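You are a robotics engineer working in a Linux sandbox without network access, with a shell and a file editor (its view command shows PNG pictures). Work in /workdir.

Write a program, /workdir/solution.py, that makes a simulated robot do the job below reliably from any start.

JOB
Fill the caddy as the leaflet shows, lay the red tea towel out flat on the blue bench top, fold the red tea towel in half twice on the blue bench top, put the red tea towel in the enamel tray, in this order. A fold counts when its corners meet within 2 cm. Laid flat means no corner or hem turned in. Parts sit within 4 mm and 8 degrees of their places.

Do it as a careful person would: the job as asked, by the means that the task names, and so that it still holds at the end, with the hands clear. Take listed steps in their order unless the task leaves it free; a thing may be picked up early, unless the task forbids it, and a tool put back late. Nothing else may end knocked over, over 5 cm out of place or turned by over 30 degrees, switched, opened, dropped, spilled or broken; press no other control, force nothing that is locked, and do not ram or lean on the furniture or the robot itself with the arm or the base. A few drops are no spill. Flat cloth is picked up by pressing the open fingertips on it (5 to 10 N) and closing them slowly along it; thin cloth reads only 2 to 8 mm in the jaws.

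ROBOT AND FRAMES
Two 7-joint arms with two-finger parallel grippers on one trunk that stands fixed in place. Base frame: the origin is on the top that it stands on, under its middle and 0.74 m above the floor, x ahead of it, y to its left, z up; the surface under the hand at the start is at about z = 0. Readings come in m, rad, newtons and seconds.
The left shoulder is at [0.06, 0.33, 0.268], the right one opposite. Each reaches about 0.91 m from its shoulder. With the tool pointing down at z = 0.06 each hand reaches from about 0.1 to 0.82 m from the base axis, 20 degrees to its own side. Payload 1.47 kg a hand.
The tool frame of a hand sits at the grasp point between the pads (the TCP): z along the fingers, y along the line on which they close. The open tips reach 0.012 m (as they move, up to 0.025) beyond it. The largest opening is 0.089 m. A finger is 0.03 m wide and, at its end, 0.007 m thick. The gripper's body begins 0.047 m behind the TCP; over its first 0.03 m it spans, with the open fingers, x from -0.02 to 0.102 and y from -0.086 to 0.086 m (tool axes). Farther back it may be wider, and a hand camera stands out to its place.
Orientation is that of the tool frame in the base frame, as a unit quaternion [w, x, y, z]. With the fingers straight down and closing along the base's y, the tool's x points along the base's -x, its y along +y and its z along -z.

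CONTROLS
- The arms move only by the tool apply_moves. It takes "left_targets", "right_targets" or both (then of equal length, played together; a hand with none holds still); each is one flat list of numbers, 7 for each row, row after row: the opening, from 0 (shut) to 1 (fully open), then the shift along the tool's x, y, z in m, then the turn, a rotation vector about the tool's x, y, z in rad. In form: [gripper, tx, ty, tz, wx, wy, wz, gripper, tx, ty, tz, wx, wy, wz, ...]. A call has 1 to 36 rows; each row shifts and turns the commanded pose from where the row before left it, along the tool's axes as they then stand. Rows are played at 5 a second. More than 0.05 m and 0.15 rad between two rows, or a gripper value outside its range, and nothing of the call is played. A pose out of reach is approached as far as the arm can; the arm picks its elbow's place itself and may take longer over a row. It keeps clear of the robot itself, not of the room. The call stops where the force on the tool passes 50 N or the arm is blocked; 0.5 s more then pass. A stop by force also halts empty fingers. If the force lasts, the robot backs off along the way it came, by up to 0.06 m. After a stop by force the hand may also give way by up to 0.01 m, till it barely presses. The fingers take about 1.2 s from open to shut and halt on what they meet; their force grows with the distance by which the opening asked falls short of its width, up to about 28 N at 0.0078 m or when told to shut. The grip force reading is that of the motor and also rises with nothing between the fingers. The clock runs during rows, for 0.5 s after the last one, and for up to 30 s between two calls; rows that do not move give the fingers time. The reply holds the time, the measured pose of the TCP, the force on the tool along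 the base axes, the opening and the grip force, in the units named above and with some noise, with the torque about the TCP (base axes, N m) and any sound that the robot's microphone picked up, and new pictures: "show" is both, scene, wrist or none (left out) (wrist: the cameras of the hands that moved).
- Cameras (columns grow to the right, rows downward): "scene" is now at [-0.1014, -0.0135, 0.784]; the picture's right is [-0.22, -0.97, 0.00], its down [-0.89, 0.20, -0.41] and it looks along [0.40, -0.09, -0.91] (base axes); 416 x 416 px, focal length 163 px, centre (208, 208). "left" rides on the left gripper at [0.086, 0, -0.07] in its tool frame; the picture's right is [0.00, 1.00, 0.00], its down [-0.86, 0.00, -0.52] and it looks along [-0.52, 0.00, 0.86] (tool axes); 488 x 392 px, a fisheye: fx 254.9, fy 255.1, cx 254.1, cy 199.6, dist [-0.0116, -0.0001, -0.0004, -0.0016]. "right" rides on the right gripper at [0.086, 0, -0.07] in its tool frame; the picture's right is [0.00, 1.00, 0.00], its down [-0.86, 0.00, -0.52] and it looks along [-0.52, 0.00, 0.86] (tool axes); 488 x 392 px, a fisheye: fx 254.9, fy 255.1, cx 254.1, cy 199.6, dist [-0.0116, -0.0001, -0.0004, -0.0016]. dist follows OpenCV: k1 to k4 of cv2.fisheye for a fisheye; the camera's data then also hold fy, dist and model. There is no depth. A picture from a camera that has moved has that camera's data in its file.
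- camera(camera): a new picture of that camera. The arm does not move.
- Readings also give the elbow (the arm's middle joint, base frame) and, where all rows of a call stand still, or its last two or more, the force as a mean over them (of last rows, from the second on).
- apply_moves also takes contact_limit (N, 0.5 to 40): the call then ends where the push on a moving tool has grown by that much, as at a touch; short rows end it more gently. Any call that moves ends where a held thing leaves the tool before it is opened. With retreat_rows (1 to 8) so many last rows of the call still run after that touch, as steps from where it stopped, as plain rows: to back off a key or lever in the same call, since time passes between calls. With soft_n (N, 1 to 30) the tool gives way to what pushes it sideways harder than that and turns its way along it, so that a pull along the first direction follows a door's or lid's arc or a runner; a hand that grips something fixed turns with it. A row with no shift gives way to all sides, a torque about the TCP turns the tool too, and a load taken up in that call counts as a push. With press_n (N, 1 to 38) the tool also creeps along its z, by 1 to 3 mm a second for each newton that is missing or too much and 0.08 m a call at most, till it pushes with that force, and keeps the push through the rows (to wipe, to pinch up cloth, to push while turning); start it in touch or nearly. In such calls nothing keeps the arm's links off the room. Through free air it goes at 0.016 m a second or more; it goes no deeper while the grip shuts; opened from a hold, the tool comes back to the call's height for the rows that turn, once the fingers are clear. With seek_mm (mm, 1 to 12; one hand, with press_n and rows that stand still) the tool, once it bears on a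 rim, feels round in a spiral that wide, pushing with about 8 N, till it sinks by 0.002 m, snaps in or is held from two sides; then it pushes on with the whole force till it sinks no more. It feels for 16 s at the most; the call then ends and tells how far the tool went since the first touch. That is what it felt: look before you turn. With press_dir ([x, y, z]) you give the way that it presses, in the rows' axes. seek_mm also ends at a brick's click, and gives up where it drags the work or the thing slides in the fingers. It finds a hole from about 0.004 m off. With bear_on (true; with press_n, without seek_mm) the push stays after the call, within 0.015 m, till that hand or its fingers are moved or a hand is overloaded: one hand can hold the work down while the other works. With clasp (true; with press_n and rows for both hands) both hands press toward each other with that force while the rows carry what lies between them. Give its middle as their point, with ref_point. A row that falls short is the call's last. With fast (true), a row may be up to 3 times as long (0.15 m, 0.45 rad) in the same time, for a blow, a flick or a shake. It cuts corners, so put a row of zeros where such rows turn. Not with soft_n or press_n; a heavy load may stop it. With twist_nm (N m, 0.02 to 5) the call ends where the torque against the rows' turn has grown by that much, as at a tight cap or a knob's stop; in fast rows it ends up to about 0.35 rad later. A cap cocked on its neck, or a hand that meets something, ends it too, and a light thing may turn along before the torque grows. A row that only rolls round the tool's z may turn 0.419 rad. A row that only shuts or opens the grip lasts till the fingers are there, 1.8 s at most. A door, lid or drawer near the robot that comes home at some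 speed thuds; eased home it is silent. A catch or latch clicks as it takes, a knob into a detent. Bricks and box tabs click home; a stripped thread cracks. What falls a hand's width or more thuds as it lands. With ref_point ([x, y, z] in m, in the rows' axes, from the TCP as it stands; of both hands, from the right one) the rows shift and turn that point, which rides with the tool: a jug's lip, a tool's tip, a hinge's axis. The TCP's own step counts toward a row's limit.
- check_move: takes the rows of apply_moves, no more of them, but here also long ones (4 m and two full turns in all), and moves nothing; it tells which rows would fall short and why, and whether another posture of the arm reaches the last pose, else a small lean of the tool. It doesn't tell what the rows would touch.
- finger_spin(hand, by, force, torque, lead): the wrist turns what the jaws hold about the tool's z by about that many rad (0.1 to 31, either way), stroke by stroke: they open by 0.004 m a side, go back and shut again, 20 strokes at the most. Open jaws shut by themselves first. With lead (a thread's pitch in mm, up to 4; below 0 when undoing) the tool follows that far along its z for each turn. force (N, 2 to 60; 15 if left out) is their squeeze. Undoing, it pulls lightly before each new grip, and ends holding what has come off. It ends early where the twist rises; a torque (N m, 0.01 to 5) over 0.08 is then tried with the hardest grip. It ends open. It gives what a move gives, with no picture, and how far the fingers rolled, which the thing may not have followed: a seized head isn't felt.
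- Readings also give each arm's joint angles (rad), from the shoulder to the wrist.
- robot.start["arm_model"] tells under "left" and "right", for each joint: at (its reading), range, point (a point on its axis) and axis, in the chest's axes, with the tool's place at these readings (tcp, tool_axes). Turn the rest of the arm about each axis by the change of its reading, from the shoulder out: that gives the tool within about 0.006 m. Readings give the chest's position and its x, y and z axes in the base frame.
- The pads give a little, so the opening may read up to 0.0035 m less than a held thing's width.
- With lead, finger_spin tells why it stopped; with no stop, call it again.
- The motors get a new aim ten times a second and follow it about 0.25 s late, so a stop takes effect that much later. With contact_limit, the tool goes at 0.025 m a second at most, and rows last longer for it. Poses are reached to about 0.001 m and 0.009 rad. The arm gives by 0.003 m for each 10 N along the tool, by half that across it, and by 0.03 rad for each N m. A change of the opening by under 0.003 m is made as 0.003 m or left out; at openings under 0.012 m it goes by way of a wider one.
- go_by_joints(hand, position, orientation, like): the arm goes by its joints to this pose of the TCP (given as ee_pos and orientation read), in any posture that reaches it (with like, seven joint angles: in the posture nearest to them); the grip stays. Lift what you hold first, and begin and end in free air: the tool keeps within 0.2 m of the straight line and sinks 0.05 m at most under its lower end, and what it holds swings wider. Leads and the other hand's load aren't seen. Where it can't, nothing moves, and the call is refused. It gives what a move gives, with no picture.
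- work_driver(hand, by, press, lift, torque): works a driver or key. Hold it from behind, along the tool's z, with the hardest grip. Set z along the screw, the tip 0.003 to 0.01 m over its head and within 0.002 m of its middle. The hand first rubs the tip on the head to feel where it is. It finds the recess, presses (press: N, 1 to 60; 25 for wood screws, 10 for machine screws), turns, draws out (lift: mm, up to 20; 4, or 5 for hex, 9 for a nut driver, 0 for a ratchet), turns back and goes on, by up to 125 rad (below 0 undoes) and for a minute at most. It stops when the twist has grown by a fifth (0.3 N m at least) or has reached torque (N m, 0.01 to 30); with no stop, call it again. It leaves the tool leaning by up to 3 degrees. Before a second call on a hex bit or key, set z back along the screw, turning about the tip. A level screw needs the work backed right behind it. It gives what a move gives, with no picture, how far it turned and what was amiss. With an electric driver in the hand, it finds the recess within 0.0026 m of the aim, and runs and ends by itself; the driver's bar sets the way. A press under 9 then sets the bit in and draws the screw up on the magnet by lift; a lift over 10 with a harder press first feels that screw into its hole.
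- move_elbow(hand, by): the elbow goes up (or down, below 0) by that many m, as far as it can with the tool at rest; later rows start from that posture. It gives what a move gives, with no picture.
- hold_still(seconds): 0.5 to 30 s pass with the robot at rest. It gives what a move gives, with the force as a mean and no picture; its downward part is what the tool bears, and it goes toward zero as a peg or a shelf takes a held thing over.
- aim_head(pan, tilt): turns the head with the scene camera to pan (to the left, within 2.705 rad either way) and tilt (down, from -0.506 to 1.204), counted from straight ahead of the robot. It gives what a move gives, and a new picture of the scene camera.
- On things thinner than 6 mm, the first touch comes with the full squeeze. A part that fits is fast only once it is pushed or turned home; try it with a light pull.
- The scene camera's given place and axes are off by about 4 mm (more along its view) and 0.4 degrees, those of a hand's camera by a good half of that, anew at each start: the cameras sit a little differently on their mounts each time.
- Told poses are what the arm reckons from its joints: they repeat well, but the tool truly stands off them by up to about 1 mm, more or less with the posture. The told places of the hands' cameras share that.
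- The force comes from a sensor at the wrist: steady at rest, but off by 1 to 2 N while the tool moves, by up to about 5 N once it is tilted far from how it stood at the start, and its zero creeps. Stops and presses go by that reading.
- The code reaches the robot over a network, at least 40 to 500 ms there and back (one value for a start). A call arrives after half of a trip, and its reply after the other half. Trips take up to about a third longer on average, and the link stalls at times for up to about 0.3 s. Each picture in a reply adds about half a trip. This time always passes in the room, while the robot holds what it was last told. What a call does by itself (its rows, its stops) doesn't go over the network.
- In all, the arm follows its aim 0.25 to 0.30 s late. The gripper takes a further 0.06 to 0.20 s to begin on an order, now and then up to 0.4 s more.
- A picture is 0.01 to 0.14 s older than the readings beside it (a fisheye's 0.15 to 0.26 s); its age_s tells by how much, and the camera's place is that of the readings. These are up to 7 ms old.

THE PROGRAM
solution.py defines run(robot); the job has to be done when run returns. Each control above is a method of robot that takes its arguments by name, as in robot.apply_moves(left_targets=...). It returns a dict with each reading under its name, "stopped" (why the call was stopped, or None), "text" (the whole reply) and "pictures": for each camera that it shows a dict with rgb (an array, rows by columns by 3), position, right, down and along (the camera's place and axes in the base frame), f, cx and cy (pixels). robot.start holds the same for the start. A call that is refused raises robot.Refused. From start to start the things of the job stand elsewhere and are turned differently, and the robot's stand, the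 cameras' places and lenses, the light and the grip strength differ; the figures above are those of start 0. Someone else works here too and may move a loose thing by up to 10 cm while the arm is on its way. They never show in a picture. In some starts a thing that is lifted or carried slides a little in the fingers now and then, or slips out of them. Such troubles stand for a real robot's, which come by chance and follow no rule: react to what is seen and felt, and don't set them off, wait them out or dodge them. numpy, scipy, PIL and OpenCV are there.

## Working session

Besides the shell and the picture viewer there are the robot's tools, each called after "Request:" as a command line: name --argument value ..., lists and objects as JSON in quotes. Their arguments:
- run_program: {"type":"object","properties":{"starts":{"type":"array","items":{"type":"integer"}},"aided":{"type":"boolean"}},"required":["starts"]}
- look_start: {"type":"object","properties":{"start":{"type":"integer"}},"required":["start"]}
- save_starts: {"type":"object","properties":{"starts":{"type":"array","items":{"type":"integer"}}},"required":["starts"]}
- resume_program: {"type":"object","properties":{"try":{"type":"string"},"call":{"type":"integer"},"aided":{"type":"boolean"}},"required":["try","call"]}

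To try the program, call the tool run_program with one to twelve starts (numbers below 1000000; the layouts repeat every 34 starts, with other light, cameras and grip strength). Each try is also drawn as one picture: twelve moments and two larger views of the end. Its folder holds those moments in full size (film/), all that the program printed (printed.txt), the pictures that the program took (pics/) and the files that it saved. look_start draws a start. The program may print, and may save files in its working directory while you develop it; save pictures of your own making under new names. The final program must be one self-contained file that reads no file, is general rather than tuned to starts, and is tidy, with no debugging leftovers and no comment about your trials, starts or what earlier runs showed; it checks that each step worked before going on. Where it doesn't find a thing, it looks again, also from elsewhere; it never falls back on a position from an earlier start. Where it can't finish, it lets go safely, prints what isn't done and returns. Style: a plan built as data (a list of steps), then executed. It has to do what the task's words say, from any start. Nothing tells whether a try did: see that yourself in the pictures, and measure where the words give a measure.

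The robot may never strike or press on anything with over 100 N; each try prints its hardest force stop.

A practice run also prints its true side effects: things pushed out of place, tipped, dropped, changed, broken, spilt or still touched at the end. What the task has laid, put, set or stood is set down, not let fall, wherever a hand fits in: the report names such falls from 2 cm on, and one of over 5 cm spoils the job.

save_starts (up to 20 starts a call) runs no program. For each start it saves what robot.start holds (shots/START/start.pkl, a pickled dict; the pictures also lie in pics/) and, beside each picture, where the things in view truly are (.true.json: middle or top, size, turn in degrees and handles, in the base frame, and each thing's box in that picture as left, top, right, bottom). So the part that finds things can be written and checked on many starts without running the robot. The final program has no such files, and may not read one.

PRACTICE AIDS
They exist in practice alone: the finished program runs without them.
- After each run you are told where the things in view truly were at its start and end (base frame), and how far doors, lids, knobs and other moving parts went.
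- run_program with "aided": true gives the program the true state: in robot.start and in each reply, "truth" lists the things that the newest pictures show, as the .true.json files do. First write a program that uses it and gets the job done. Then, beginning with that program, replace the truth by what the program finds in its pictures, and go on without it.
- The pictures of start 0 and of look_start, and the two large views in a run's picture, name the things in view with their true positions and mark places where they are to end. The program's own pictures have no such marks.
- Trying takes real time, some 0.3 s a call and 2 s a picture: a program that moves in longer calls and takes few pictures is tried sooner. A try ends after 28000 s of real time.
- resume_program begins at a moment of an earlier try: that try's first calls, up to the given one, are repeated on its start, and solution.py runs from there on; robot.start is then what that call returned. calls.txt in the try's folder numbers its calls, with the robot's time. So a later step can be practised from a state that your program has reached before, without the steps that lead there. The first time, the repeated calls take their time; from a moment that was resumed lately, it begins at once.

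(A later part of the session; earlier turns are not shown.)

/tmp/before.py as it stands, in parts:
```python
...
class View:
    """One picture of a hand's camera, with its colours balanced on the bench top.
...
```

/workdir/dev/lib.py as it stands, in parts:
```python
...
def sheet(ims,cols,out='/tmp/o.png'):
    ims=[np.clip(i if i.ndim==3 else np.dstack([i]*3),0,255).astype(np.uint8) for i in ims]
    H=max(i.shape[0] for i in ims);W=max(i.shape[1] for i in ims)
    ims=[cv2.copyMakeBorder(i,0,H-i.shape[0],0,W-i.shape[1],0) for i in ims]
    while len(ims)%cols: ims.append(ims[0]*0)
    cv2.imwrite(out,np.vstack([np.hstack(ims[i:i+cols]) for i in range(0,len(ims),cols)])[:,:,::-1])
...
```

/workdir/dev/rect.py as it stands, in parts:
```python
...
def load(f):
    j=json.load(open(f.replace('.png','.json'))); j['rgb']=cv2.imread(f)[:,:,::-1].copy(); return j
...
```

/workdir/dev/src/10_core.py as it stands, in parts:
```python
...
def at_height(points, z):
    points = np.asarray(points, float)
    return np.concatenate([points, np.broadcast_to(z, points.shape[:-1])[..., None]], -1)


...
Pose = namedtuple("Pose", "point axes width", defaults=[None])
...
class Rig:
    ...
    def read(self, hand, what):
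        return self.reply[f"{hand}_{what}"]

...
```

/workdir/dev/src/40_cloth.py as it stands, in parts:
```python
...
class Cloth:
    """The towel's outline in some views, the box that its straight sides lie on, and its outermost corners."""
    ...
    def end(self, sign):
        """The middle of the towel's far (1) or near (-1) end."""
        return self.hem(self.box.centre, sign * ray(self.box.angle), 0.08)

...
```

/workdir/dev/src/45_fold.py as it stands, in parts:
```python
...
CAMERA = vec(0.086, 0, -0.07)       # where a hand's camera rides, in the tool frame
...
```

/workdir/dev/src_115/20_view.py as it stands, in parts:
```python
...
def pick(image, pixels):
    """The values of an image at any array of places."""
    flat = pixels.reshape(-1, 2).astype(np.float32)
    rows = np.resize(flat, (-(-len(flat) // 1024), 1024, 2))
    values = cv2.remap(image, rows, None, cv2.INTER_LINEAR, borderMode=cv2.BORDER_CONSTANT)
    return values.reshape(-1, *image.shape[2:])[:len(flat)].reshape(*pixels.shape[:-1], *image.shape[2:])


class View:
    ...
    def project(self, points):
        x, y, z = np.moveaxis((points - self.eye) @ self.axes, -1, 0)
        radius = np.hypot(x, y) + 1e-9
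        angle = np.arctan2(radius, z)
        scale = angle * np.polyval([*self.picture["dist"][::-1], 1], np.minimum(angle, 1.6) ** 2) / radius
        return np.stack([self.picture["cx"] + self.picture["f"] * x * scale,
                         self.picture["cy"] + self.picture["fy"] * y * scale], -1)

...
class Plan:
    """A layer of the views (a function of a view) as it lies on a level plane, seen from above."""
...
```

View /tmp/o.png

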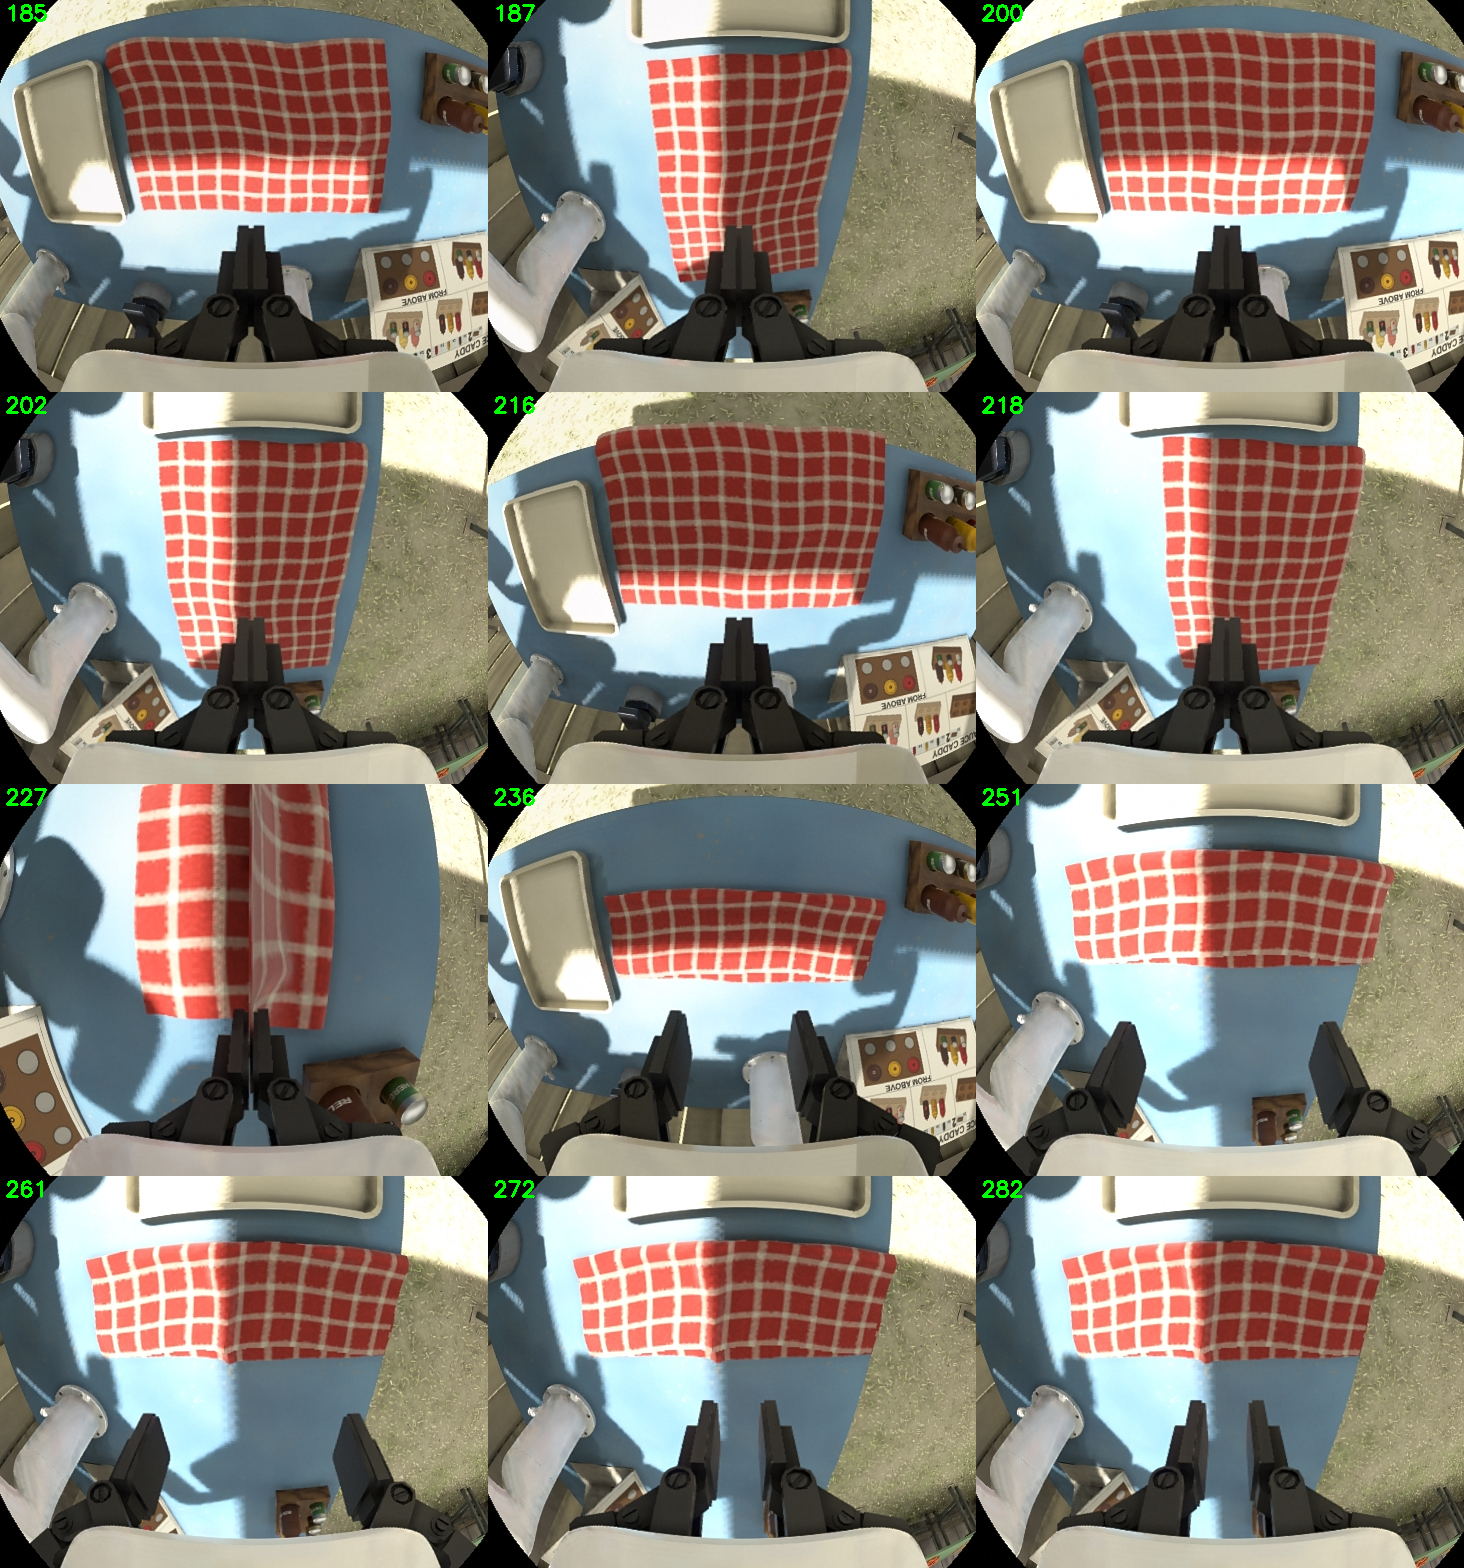

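```bash
cd /workdir; cat dev/src/40_cloth.py
```

```text
# ---------------------------------------------------------------- seeing the towel and the tray

TOWEL_SIZE = vec(0.31, 0.45)
TRAY_SIZE, TRAY_TOP, TRAY_LIP = vec(0.3, 0.225), 0.03, 0.004
ENAMEL = Colour((-0.05, -0.04, 0.3), (0.06, 0.06, 0.8))
FAR_LEFT, NEAR_LEFT, NEAR_RIGHT, FAR_RIGHT = range(4)
SIGNS = np.array([(1, 1), (-1, 1), (-1, -1), (1, -1)])
FOLD_HEIGHT = 0.01      # how high the bulge of a loose fold stands over the cloth
Flap = namedtuple("Flap", "depth corner outward")


class Box(namedtuple("Box", "centre angle size")):
    """A rectangle on the bench."""

    def at(self, local):
        return self.centre + turned(local, self.angle)

    def corners(self, inset=0.0):
        return self.at(SIGNS * (self.size / 2 - inset))

    def sides(self, count=40):
        return np.linspace(self.corners(), np.roll(self.corners(), -1, 0), count, axis=1)

    def nearest(self, point, inset):
        return self.at(np.clip(turned(point - self.centre, -self.angle), inset - self.size / 2, self.size / 2 - inset))

    def outside(self, points):
        """How far points lie outside the rectangle; below 0 within."""
        return (np.abs(turned(points - self.centre, -self.angle)) - self.size / 2).max(-1)


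def disc(radius, step):
    return cv2.getStructuringElement(cv2.MORPH_ELLIPSE, (2 * round(radius / step) + 1,) * 2)


class Cloth:
    """The towel's outline in some views, the box that its straight sides lie on, and its outermost corners."""

    def __init__(self, views, z=0.003):
        plan = Plan(views, lambda view: view.tone[..., 0].copy(), ((0.05, 0.68), (-0.75, 0.32)), z, step=0.001)
        red = cv2.morphologyEx(np.uint8(plan.value > 0.45), cv2.MORPH_CLOSE, disc(0.009, plan.step))
        _, labels, sizes, _ = cv2.connectedComponentsWithStats(red)
        if sizes[1:, 4].max(initial=0) * plan.step ** 2 < 0.01:
            raise Failed("the towel is not in sight")
        red = np.uint8(labels == 1 + sizes[1:, 4].argmax())
        mask = red | cv2.dilate(red, np.ones((17, 17))) & (plan.value > 0.02) & (plan.seen > 0.5)
        columns, rows = max(cv2.findContours(mask, cv2.RETR_EXTERNAL, cv2.CHAIN_APPROX_NONE)[0], key=len)[:, 0].T
        self.outline = plan.places[rows, columns]
        eye = views[0].eye
        self.raised_outline = self.outline + (eye[:2] - self.outline) * FOLD_HEIGHT / eye[2]
        self.whole = cv2.erode(plan.seen, disc(0.002, plan.step))[rows, columns].min() > 0.5
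        self.box = max(map(self.box_at, rad(np.arange(-45, 45, 0.5))), key=lambda box: np.exp(
            -np.abs(box.outside(self.outline)) / 0.004).sum())
        self.corners = self.outermost(turned(SIGNS, self.box.angle))

    def outermost(self, directions):
        return self.outline[(self.outline @ np.transpose(directions)).argmax(0)]

    def corner(self, index):
        """A corner that lies flat, measured on the two hems beside it."""
        inward = turned(self.corners[index] - self.outline, -self.box.angle) * SIGNS[index]
        beside = (np.abs(inward[:, ::-1] - 0.018) < 0.013) & (inward < 0.015)
        offset = [np.median(inward[hem, axis]) if hem.any() else 0 for axis, hem in enumerate(beside.T)]
        return self.corners[index] - turned(offset * SIGNS[index], self.box.angle)

    def hem(self, start, way, width):
        """Where a band of some width, going one way from a point on the towel, crosses its outline."""
        out, aside = turned(self.outline - start, -heading(way)).T
        crossing = out[(np.abs(aside) < width / 2) & (out > 0)]
        if not len(crossing):
            raise Failed("the towel is out of shape")
        return start + way * np.median(crossing)

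    def end(self, sign):
        """The middle of the towel's far (1) or near (-1) end."""
        return self.hem(self.box.centre, sign * ray(self.box.angle), 0.08)

    def box_at(self, angle):
        low, high = np.percentile(turned(self.outline, -angle), (1, 99), axis=0)
        return Box(turned((low + high) / 2, angle), angle, high - low)

    def opened(self):
        """The box that the towel would cover if opened where it lies; a diagonal of full length tells it best."""
        diagonals = self.corners[:2] - self.corners[2:]
        index = np.linalg.norm(diagonals, axis=1).argmax()
        if length(diagonals[index]) < length(TOWEL_SIZE) - 0.02:
            return self.box._replace(size=TOWEL_SIZE)
        return Box(self.corners[index] - diagonals[index] / 2,
                   wrap(heading(diagonals[index]) - heading(SIGNS[index] * TOWEL_SIZE)), TOWEL_SIZE)

    def flap(self, index):
        """A corner that is turned in, mirrored over the fold that cuts it off the outline."""
        corner, angle = self.opened().corners()[index], self.opened().angle
        for _ in range(3):
            gaps = np.linalg.norm(self.outline - corner, axis=1)
            if gaps.min() < 0.07:       # a small flap is measured against the hems beside it
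                near = self.outline[gaps < 3.2 * gaps.min() + 0.02]
                corner = turned((turned(near, -angle) * SIGNS[index]).max(0) * SIGNS[index], angle)
        normals = turned(SIGNS[index] * ray(rad(np.arange(10, 81))).reshape(2, -1).T, angle)
        depths = ((corner - self.raised_outline) @ normals.T).min(0)
        return Flap(depths.max(), corner, normals[depths.argmax()])


def corner_below(view, expected, outward):
    """Where a corner of the lower layer lies, seen past the edge that a hand holds."""
    corner = Cloth([view]).outermost(outward)
    log("BELOW", expected, corner); note()
    return corner if length(corner - expected) < 0.05 else expected


def find_tray(views):
    plan = Plan(views, lambda view: view.like(ENAMEL), ((0.1, 0.7), (-0.3, 0.4)), TRAY_TOP - 0.003)
    pose, score = plan.match(lambda local: (np.abs(local) < TRAY_SIZE / 2 + TRAY_LIP).all(-1), TRAY_SIZE,
                             rad(np.arange(-30, 31)))
    log("TRAY score %.2f" % score)
    if score < 0.3:
        raise Failed("the tray is not in sight")
    return Box(pose[:2], pose[2], TRAY_SIZE)


def find_bench_edge(views, y):
    """The x at which the bench top ends, ahead of the robot and about this y."""
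    area = ((0.45, 0.7), (y - 0.1, y + 0.1))
    plan = Plan(views, lambda view: view.tone[..., 0] - view.tone[..., 1], area, 0, step=0.001)
    blue = ((plan.value < -0.25) & (plan.seen > 0.5)).mean(1) > 0.15
    if not blue.any() or plan.seen[np.flatnonzero(blue)[-1] + 1:][:5].sum() == 0:
        raise Failed("the edge of the bench is not in sight")
    return plan.places[blue, 0, 0].max()
```

```bash
cd /workdir; cat dev/mock.py | head -60; cat runs/118_start1065/pics/251_right.json | head -c 900
```

```text
exec(open('/workdir/dev/lib.py').read())
import sys,traceback
class Refused(Exception): pass
class Mock:
    Refused=Refused
    def __init__(s,l):
        s.start=start_of(l); s.st=dict(s.start); s.arms={h:Arm(s.start,h) for h in HANDS}; s.low={}; s.balls=None; s.tag=''; s.margin={}; s.far={}
        for h in HANDS: s.set(h,np.array(s.st[h+'_joint angles']))
    def set(s,h,j):
        t,p,_=s.arms[h].links(j); x,y,z,w=Rotation.from_matrix(t.axes).as_quat()
        s.st.update({h+'_joint angles':j,h+'_ee_pos':t.point,h+'_orientation':[w,x,y,z]})
        k=(s.tag,h[0]); s.far[k]=max(s.far.get(k,0),float(length(p[5]-p[1])))
        lim=s.arms[h].limits; m=np.minimum(j-lim[:,0],lim[:,1]-j)
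        if m.min()<0.0: s.margin[s.tag]=(h,int(m.argmin()),float(round(m.min(),2)))
        if s.balls is not None:
            c=clearance(t._replace(width=s.st[h+'_gripper_width']),s.balls)
            if c<s.low.get(s.tag,(1,))[0]: s.low[s.tag]=(float(round(c,3)),h[0],t.point.round(2).tolist())
    def apply_moves(s,**kw):
        for h in HANDS:
            if h+'_targets' not in kw: continue
            rows=np.reshape(kw[h+'_targets'],(-1,7)); j=s.st[h+'_joint angles']; t=s.arms[h].links(j)[0]; p,R=t.point,t.axes
            assert np.linalg.norm(rows[:,1:4],axis=1).max()<=0.05 and np.linalg.norm(rows[:,4:],axis=1).max()<=0.15,rows
            for r in rows:
                p=p+R@r[1:4]; R=R@spin(r[4:]); j=s.arms[h].solve(j,Pose(p,R)); s.st[h+'_gripper_width']=max(r[0]*OPEN,0.002); s.st[h+'_finger_force']=20; s.set(h,j)
        return dict(s.st,stopped=None,text='')
    def move_elbow(s,hand,by): raise Failed('elbow')
    def go_by_joints(s,hand,position,orientation,like):
        s.set(hand,np.array(like)); return dict(s.st,stopped=None,text='')
def fake(box,cut=()):
    c=Cloth.__new__(Cloth); c.box=box; c.corners=box.corners(); c.whole=True; o=box.sides(100).reshape(-1,2)
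    for k,n,d in cut:
        n=turned(n,box.angle); e=d-(box.corners()[k]-o)@n; o=o-np.maximum(e,0)[:,None]*n
    c.outline=c.raised_outline=o; return c
Rig.look=lambda s,h:None
def peek(tag,d=None): return d
def error_tray(b): pass
for l in map(int,sys.argv[1:]) if sys.argv[1:] else range(34):
    t=TR[l]; m=Mock(l); rig=Rig(m); f=Filling(rig); k=t['sauce caddy']; lf=t['leaflet']
    f.caddy=vec(k['centre'][:2],rad(k['yaw']%180-90)); f.placed=list(LEAFLET); a=rad(lf['yaw']-90); f.sheet=vec(lf['centre'][:2]+0.0965*ray(a),a)
    tray=Box(vec(t['enamel tray']['centre'][:2]),0.,TRAY_SIZE); m.balls=np.vstack([f.obstacles(),at_height(at_height(tray.sides(),0.028),0.002).reshape(-1,4)])
    find_tray=lambda v:tray; find_bench_edge=lambda v,y:t['blue bench top']['top'][0]+0.358
    w=Folding(rig,f); c=np.array(t['red tea towel']['own_corners'])[:,:2]; b0=Box((c[1]+c[3])/2,heading(c[1]-c[3])-np.arctan2(.31,.45)-rad(90),TOWEL_SIZE)
    A=(0,vec(.363,.932),.112);B=(2,vec(-.58,-.815),.131); seq=[]
    def see(centre,height=0.38,yaw=0.):
        w.look(centre,height,yaw); n=len(seq); seq.append(0); g=Box(centre,0.,TOWEL_SIZE); m.tag='%s%d'%(step[:6],n)
        if step=='lay_flat': w.cloth=[lambda:fake(b0,[A,B]),lambda:fake(g,[A,B]),lambda:fake(g._replace(angle=.05)),lambda:fake(g._replace(centre=centre+(.009,.009))),lambda:fake(g._replace(angle=-.05)),lambda:fake(g)][n]()
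        elif step=='fold_lengthwise' and n==6: w.cloth=fake(g._replace(centre=centre+(.003,0)))
        elif step=='fold_lengthwise': w.cloth=fake(Box(centre-(.048,0),0.,STRIP_SIZE))
        elif step=='turn_strip': w.cloth=fake(Box(centre,0.,STRIP_SIZE[::-1]))
        else: w.cloth=fake(Box(centre,0.,vec(.235,.165)))
        if n==1: w.goal=centre
        return w.cloth
    w.see=see; globals().update(corner_below=lambda v,e,o:e, overlap=lambda *a:0.02, log=lambda *a: print("   ",*a) if str(a[0]).startswith("ASIDE") and "-v" in os.environ.get("V","") else None)
    try:
        for step in ('lay_flat','fold_lengthwise','turn_strip','fold_across','turn_stack','put_in_tray'): getattr(w,step)()
        res='ok'
    except Failed as e: res='FAIL %s at %s %s'%(e,m.tag,'>'.join([x.name for x in traceback.extract_tb(e.__traceback__)][1:-1]))
    far={k:round(v,3) for k,v in m.far.items() if v>0.636}
    if far: print(l,'stretch',far)
    if res!='ok' or m.margin or any(v[0]<-0.002 for v in m.low.values()): print(l,res,getattr(w,'goal',''),{k:v for k,v in m.low.items() if v[0]<-0.002},m.margin)
{"position": [0.3966, -0.0563, 0.3206], "right": [1.0, 0.0029, -0.0026], "down": [0.0038, -0.8555, 0.5179], "along": [-0.0007, -0.5179, -0.8555], "f": 254.9, "cx": 254.1, "cy": 199.6, "fy": 255.1, "dist": [-0.0116, -0.0001, -0.0004, -0.0016], "model": "fisheye", "age_s": 0.22}
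```

```bash
cd /workdir; cat dev/lib.py | head -40; cat > /tmp/m.py <<'E'
exec(open('/workdir/dev/lib.py').read())
import json
from PIL import Image
def view(path,w=0.085):
    p=json.load(open(path+'.json')); p['rgb']=np.array(Image.open(path+'.png').convert('RGB'))
    A=np.array([p[k] for k in('right','down','along')]).T
    M=np.array([[0,1,0],[-0.8555,0,-0.5179],[-0.5179,0,0.8555]]).T
    R=A@np.linalg.inv(M); return View(p,np.zeros(6),Pose(np.array(p['position'])-R@CAMERA,R,w))
for n in (236,251,261,272,282):
    c=Cloth([view('/workdir/runs/118_start1065/pics/%d_right'%n)]); print(n,c.box, np.degrees(c.box.angle)); 
    if n>240: print('   ',c.end(-1),c.end(1))
E
python /tmp/m.py; grep -h "OUT" runs/11[67]_*/log.txt | awk '{print $2,$4}' | tr '\n' ';'
```

```text
import glob,pickle,os,sys
_src=''.join(open(f).read() for f in sorted(glob.glob('/workdir/dev/src/[1-8]*.py')))
exec(compile(_src,'solution_src','exec'))
np.set_printoptions(precision=4, suppress=True, linewidth=200)
def start_of(l): return pickle.load(open(f'/workdir/shots/{l}/start.pkl','rb'))
TR=pickle.load(open('/workdir/dev/truth.pkl','rb'))
import json
def shots(run):
    """list of dicts with view() maker"""
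    S=pickle.load(open(f'{run}/shots.pkl','rb'))
    fs=[f for f in sorted(glob.glob(f'{run}/pics/*.png')) if not os.path.basename(f).startswith('000_')]
    for s,f in zip(S,fs[-len(S):]): s['file']=f
    return S
def view_of(s,mount=np.zeros(6)):
    j=json.load(open(s['file'].replace('.png','.json'))); j['rgb']=cv2.imread(s['file'])[:,:,::-1].copy()
    h=s['cam']; st=s['state']; w,x,y,z=st[h+'_orientation']
    return View(j,mount,Pose(np.array(st[h+'_ee_pos']),Rotation.from_quat([x,y,z,w]).as_matrix(),st[h+'_gripper_width']))
def sheet(ims,cols,out='/tmp/o.png'):
    ims=[np.clip(i if i.ndim==3 else np.dstack([i]*3),0,255).astype(np.uint8) for i in ims]
    H=max(i.shape[0] for i in ims);W=max(i.shape[1] for i in ims)
    ims=[cv2.copyMakeBorder(i,0,H-i.shape[0],0,W-i.shape[1],0) for i in ims]
    while len(ims)%cols: ims.append(ims[0]*0)
    cv2.imwrite(out,np.vstack([np.hstack(ims[i:i+cols]) for i in range(0,len(ims),cols)])[:,:,::-1])
def log(*a): pass
def error(*a): pass
TAG=['']
def note(*a): pass
236 Box(centre=array([ 0.378 , -0.2659]), angle=np.float64(-0.008726646259971648), size=array([0.1637, 0.4749])) -0.5
251 Box(centre=array([ 0.3915, -0.14  ]), angle=np.float64(0.0), size=array([0.465, 0.164])) 0.0
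    [ 0.1865 -0.14  ] [ 0.615 -0.14 ]
261 Box(centre=array([ 0.3815, -0.1415]), angle=np.float64(0.0), size=array([0.455, 0.167])) 0.0
    [ 0.164  -0.1415] [ 0.599  -0.1415]
272 Box(centre=array([ 0.3805, -0.1405]), angle=np.float64(0.0), size=array([0.453, 0.167])) 0.0
    [ 0.164  -0.1405] [ 0.597  -0.1405]
282 Box(centre=array([ 0.3805, -0.141 ]), angle=np.float64(0.0), size=array([0.453, 0.166])) 0.0
    [ 0.1665 -0.141 ] [ 0.595 -0.141]
-0.003 0.019;-0.002 0.024;0.003 0.006;0.003 0.024;-0.001 0.019;0.002 0.026;-0.003 0.020;0.005 0.027;0.000 0.025;-0.001 0.017;0.001 0.024;0.003 0.017;-0.000 0.024;0.001 0.015;0.003 0.026;-0.001 0.021;0.006 0.027;0.001 0.026;0.003 0.005;0.003 0.026;0.000 0.017;0.007 0.027;0.001 0.026;0.002 0.015;0.005 0.024;0.002 0.025;-0.001 0.018;0.007 0.026;-0.001 0.025;-0.002 0.019;0.000 0.024;-0.006 0.015;-0.001 0.002;0.005 0.025;0.000 0.027;0.000 0.016;-0.001 0.024;-0.001 0.018;0.005 0.025;0.002 0.024;-0.004 0.017;-0.001 0.005;0.003 0.028;-0.002 0.014;0.002 0.024;-0.004 0.017;-0.000 0.024;-0.001 0.019;0.004 0.027;0.001 0.026;-0.003 0.017;-0.001 0.024;0.002 0.018;0.003 0.024;-0.002 0.016;0.000 0.026;0.001 0.016;0.007 0.025;0.001 0.023;
```

```bash
cd /workdir; cat >> /tmp/m.py <<'E'
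ims=[]
for n in (200,202,251,261):
    v=view('/workdir/runs/118_start1065/pics/%d_right'%n,0.085 if n>240 else 0); c=Cloth([v])
    area=((0.1,0.68),(-0.55,0.02))
    p=Plan([v],lambda v:v.tone[...,0].copy(),area,0.003,step=0.001)
    im=pick(v.picture['rgb'].astype(np.float32),v.project(at_height(p.places,0.003)))
    o=((c.outline-(0.1,-0.55))*1000).round().astype(int); o=o[(o>=0).all(1)&(o<im.shape[:2]).all(1)]
    im2=im.copy(); im2[o[:,0],o[:,1]]=(0,255,0)
    ims+= [im2[::-1,::-1], np.dstack([p.value>0.45,p.value>0.2,p.value>0.02])[::-1,::-1]*255]
sheet(ims,4); 
E
python /tmp/m.py >/dev/null; sed -n '/^class Plan/,$p' dev/src/20_view.py
```

```text
class Plan:
    """A layer of the views (a function of a view) as it lies on a level plane, seen from above."""

    def __init__(self, views, layer, area, z, step=0.002):
        self.step, self.places = step, grid(np.arange(*area[0], step), np.arange(*area[1], step))
        values, seen = np.swapaxes([view.at(layer(view), at_height(self.places, z)) for view in views], 0, 1)
        self.seen = seen.max(0)
        self.value = (values * seen).sum(0) / (seen.sum(0) + 1e-3)

    def match(self, inside, size, angles):
        """The (x, y, angle) at which a flat shape fits best, and how well, up to 1."""
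        offsets = np.arange(-int(length(size) / 2 / self.step) - 8, 0) * self.step
        offsets = grid(*[vec(offsets, 0, -offsets[::-1])] * 2)
        best = (-1, None)
        for angle in angles:
            local = turned(offsets, -angle)
            shape = inside(local)
            rest = ~shape & (np.abs(local) < np.array(size) / 2 + 0.012).all(-1)
            stencil = (shape / shape.sum() - rest / rest.sum()).astype(np.float32)
            fit = cv2.filter2D((self.value - 0.5) * self.seen, -1, stencil, borderType=cv2.BORDER_CONSTANT)
            if fit.max() > best[0]:
                best = (fit.max(), vec(self.places.reshape(-1, 2)[fit.argmax()], angle))
        return best[1], best[0]


def fit_edges(views, curves, guess, slack, reaches=(5, 3, 2)):
    """Adjust a model's values, each within about its slack, till its curves lie on edges in the views.

    Gives the values and, for each curve, the share of its points that found an edge.
    """
    values = guess
    for reach in reaches:
        steps, marks = np.arange(-reach - 1, reach + 1.1, 0.25), []
        for view in views:
            pixels = view.project(curves(values, view))
            normals = np.gradient(pixels, axis=-2)[..., ::-1] * [1, -1]
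            normals /= np.linalg.norm(normals, axis=-1, keepdims=True)
            tones = pick(view.tone, pixels[..., None, :] + normals[..., None, :] * steps[:, None])
            tones = np.exp(tones[..., 2:] / 2) * np.concatenate([tones[..., :2], 2 + 0 * tones[..., 2:]], -1)
            contrast = np.linalg.norm(tones[..., 8:, :] - tones[..., :-8, :], axis=-1)
            weight = pick(view.free, pixels) * np.clip(contrast.max(-1) / 0.1 - 0.5, 0, 1)
            marks.append((pixels + normals * steps[4:-4][contrast.argmax(-1), None], normals, weight))

        def misses(trial):
            return np.array([((view.project(curves(trial, view)) - edges) * normals).sum(-1)
                             for view, (edges, normals, _) in zip(views, marks)])

        weights = np.array([weight for *_, weight in marks])
        values = least_squares(lambda trial: vec(weights.ravel() * np.arctan(misses(trial).ravel() / reach * 2) * reach,
                                                 (trial - guess) / slack * 2), values, x_scale=slack).x
    return values, (weights * (np.abs(misses(values)) < 1.2)).mean(-1).max(0)
```

View /tmp/o.png

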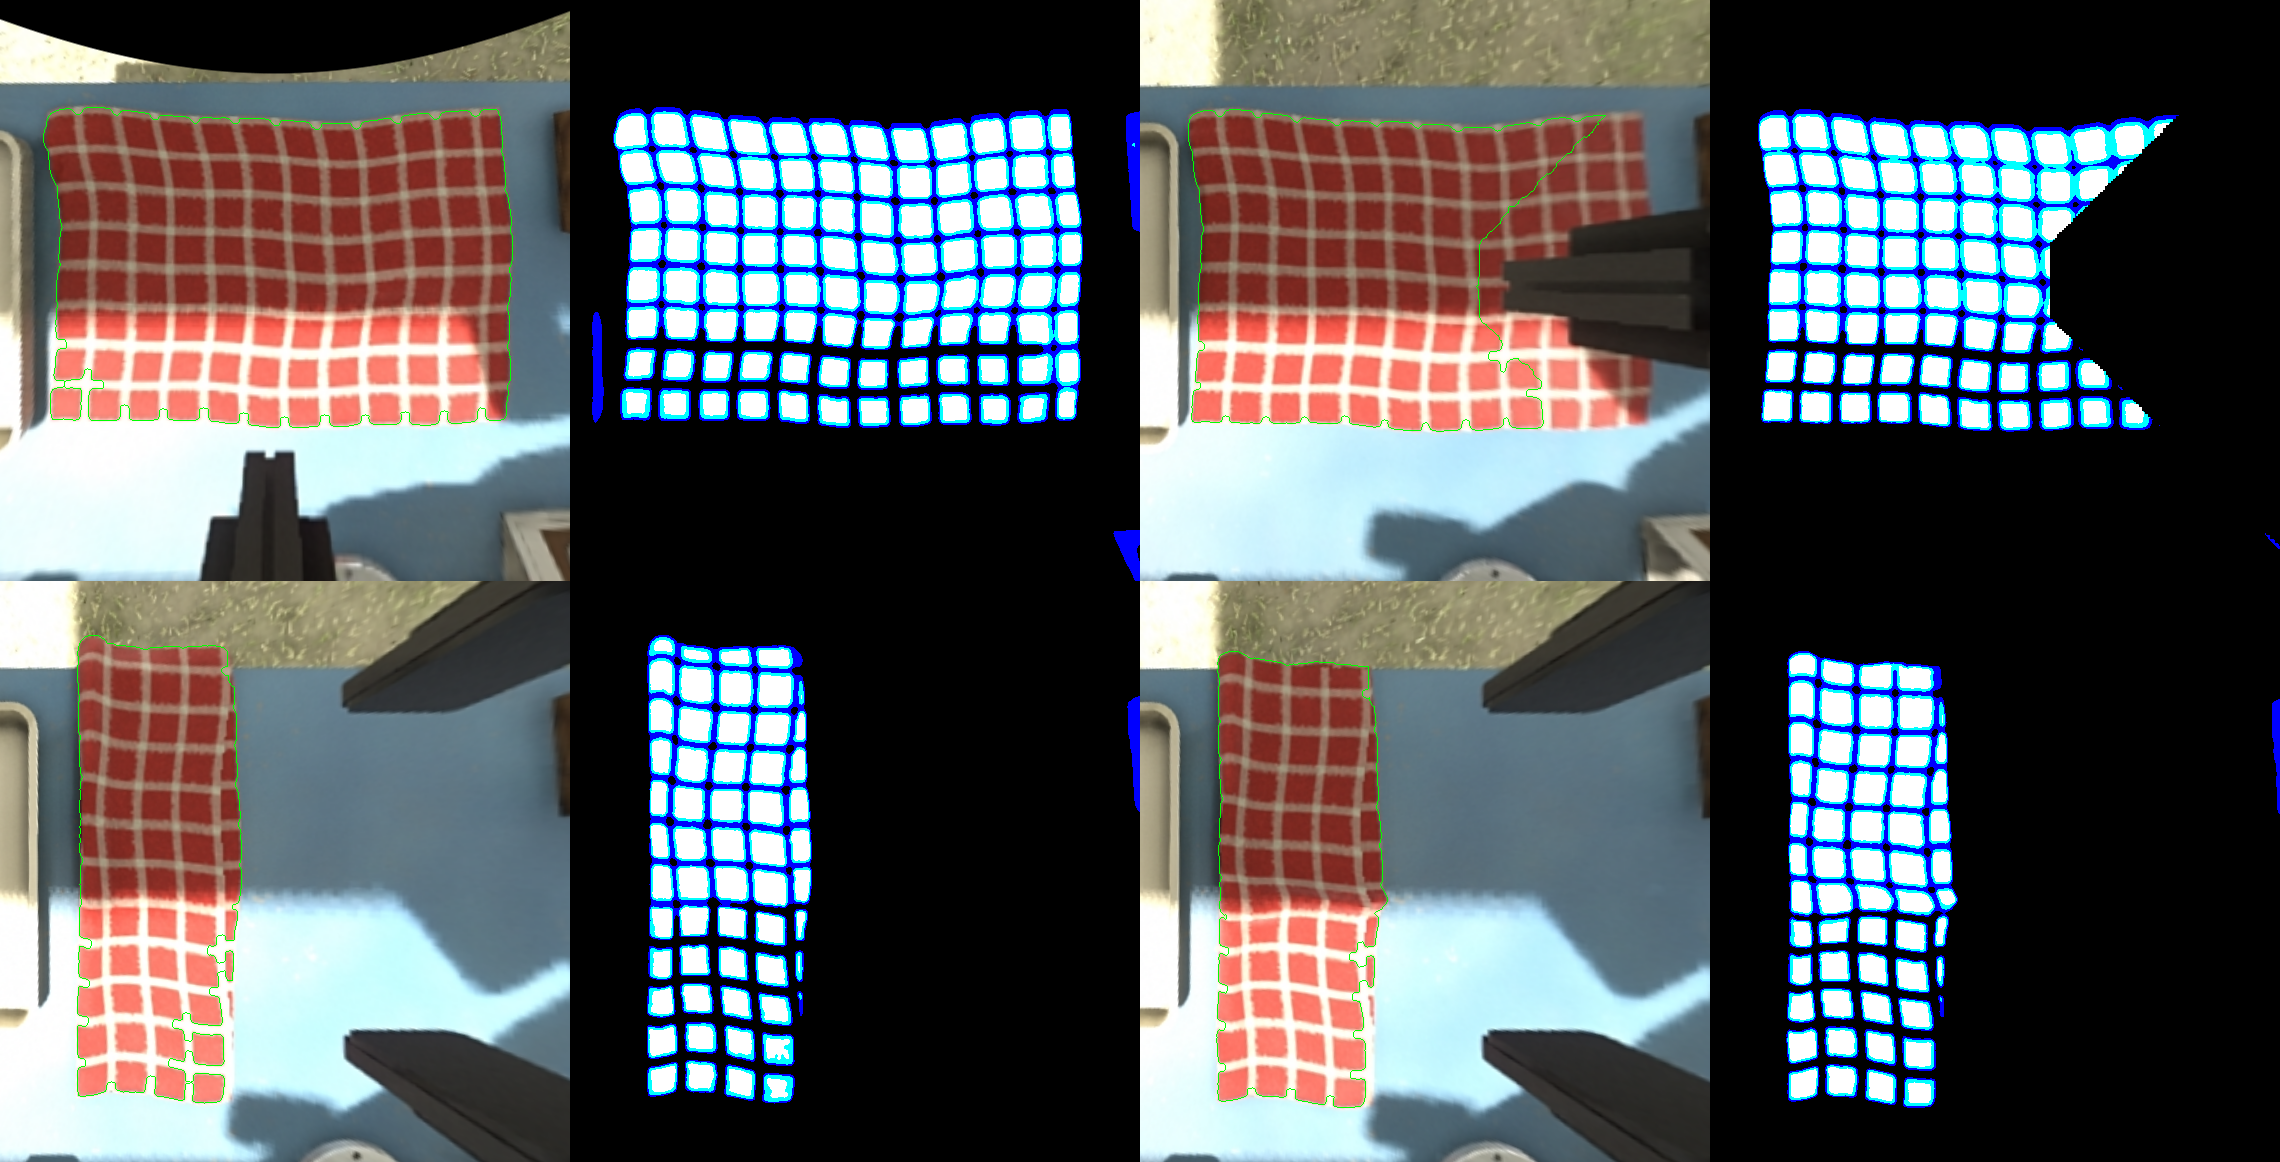

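```bash
cd /workdir; cp -r dev/src dev/src_118; cp solution.py dev/solution_118.py; dev/build.sh 'dev_parts(Rig(robot),[4])'; grep -n "LEAFLET = " -A8 dev/src/30_caddy.py
```

```text
16:LEAFLET = [
17-    Part("relish bottle", BOTTLE, (-0.031, 0.0627), Colour((0.2, -0.04, -0.7), (0.12, 0.1, 0.2))),
18-    Part("mustard bottle", BOTTLE, (-0.031, 0), Colour((0.12, -1.05, -0.22), (0.08, 0.3, 0.25))),
19-    Part("tomato sauce bottle", BOTTLE, (-0.031, -0.0627), Colour((0.9, 0.04, -0.62), (0.2, 0.1, 0.25))),
20-    Part("herb pot", POT, (0.031, 0.0627), Colour((-0.56, -0.1, -0.58), (0.11, 0.1, 0.25))),
21-    Part("pepper pot", POT, (0.031, 0), Colour((-0.25, 0.18, -0.85), (0.12, 0.08, 0.22))),
22-    Part("salt pot", POT, (0.031, -0.0627), Colour((-0.11, 0.07, 0.05), (0.055, 0.04, 0.22))),
23-]
24-Found = namedtuple("Found", "foot axis score")      # the middle of a part's bottom, and the way to its top
```

Request:
resume_program --try "118_start1060" --call 80 --aided true

```text
start 1060: the program ran to its end; ended at 386 s after 160 calls; force stops 0; side effects: none; picture: runs/119_start1060/film.png
truly, at the start (base frame, m): sauce caddy middle [0.489, -0.563, 0.017], turned 93.0 degrees; tomato sauce bottle middle [0.322, -0.533, 0.065], turned 14.0 degrees; mustard bottle middle [0.385, -0.569, 0.065], turned 88.0 degrees; relish bottle middle [0.344, -0.417, 0.065], turned -19.0 degrees; salt pot middle [0.267, -0.712, 0.035], turned -92.0 degrees; pepper pot middle [0.355, -0.724, 0.035], turned 61.0 degrees; herb pot middle [0.385, -0.648, 0.035], turned 36.0 degrees; red tea towel middle [0.398, -0.201, 0.003], its own corners [[0.471, -0.161, 0.002], [0.216, 0.004, 0.004], [0.387, -0.227, 0.002], [0.575, -0.407, 0.003]], 72% lying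 open; blue bench top top [0.24, -0.2, 0.0], turned 90.0 degrees; towel tray top [0.395, 0.145, 0.004], turned 90.0 degrees; leaflet middle [0.113, -0.644, 0.133], turned 85.0 degrees; enamel tray middle [0.395, 0.145, 0.015], turned 90.0 degrees
truly, at the end (base frame, m): sauce caddy middle [0.489, -0.563, 0.017], turned 93.0 degrees; tomato sauce bottle middle [0.463, -0.627, 0.073], turned 16.0 degrees; mustard bottle middle [0.46, -0.564, 0.073], turned 76.0 degrees; relish bottle middle [0.455, -0.5, 0.073], turned -31.0 degrees; salt pot middle [0.267, -0.712, 0.035], turned -92.0 degrees; pepper pot middle [0.354, -0.793, 0.016], turned -1.0 degrees; herb pot middle [0.518, -0.5, 0.043], turned 173.0 degrees; red tea towel middle [0.398, -0.201, 0.003], its own corners [[0.471, -0.161, 0.002], [0.216, 0.004, 0.004], [0.387, -0.227, 0.002], [0.575, -0.407, 0.003]], 72% lying open; blue bench top top [0.24, -0.2, 0.0], turned 90.0 degrees; towel tray top [0.395, 0.145, 0.004], turned 90.0 degrees; leaflet middle [0.113, -0.644, 0.133], turned 85.0 degrees; enamel tray middle [0.395, 0.145, 0.015], turned 90.0 degrees
```

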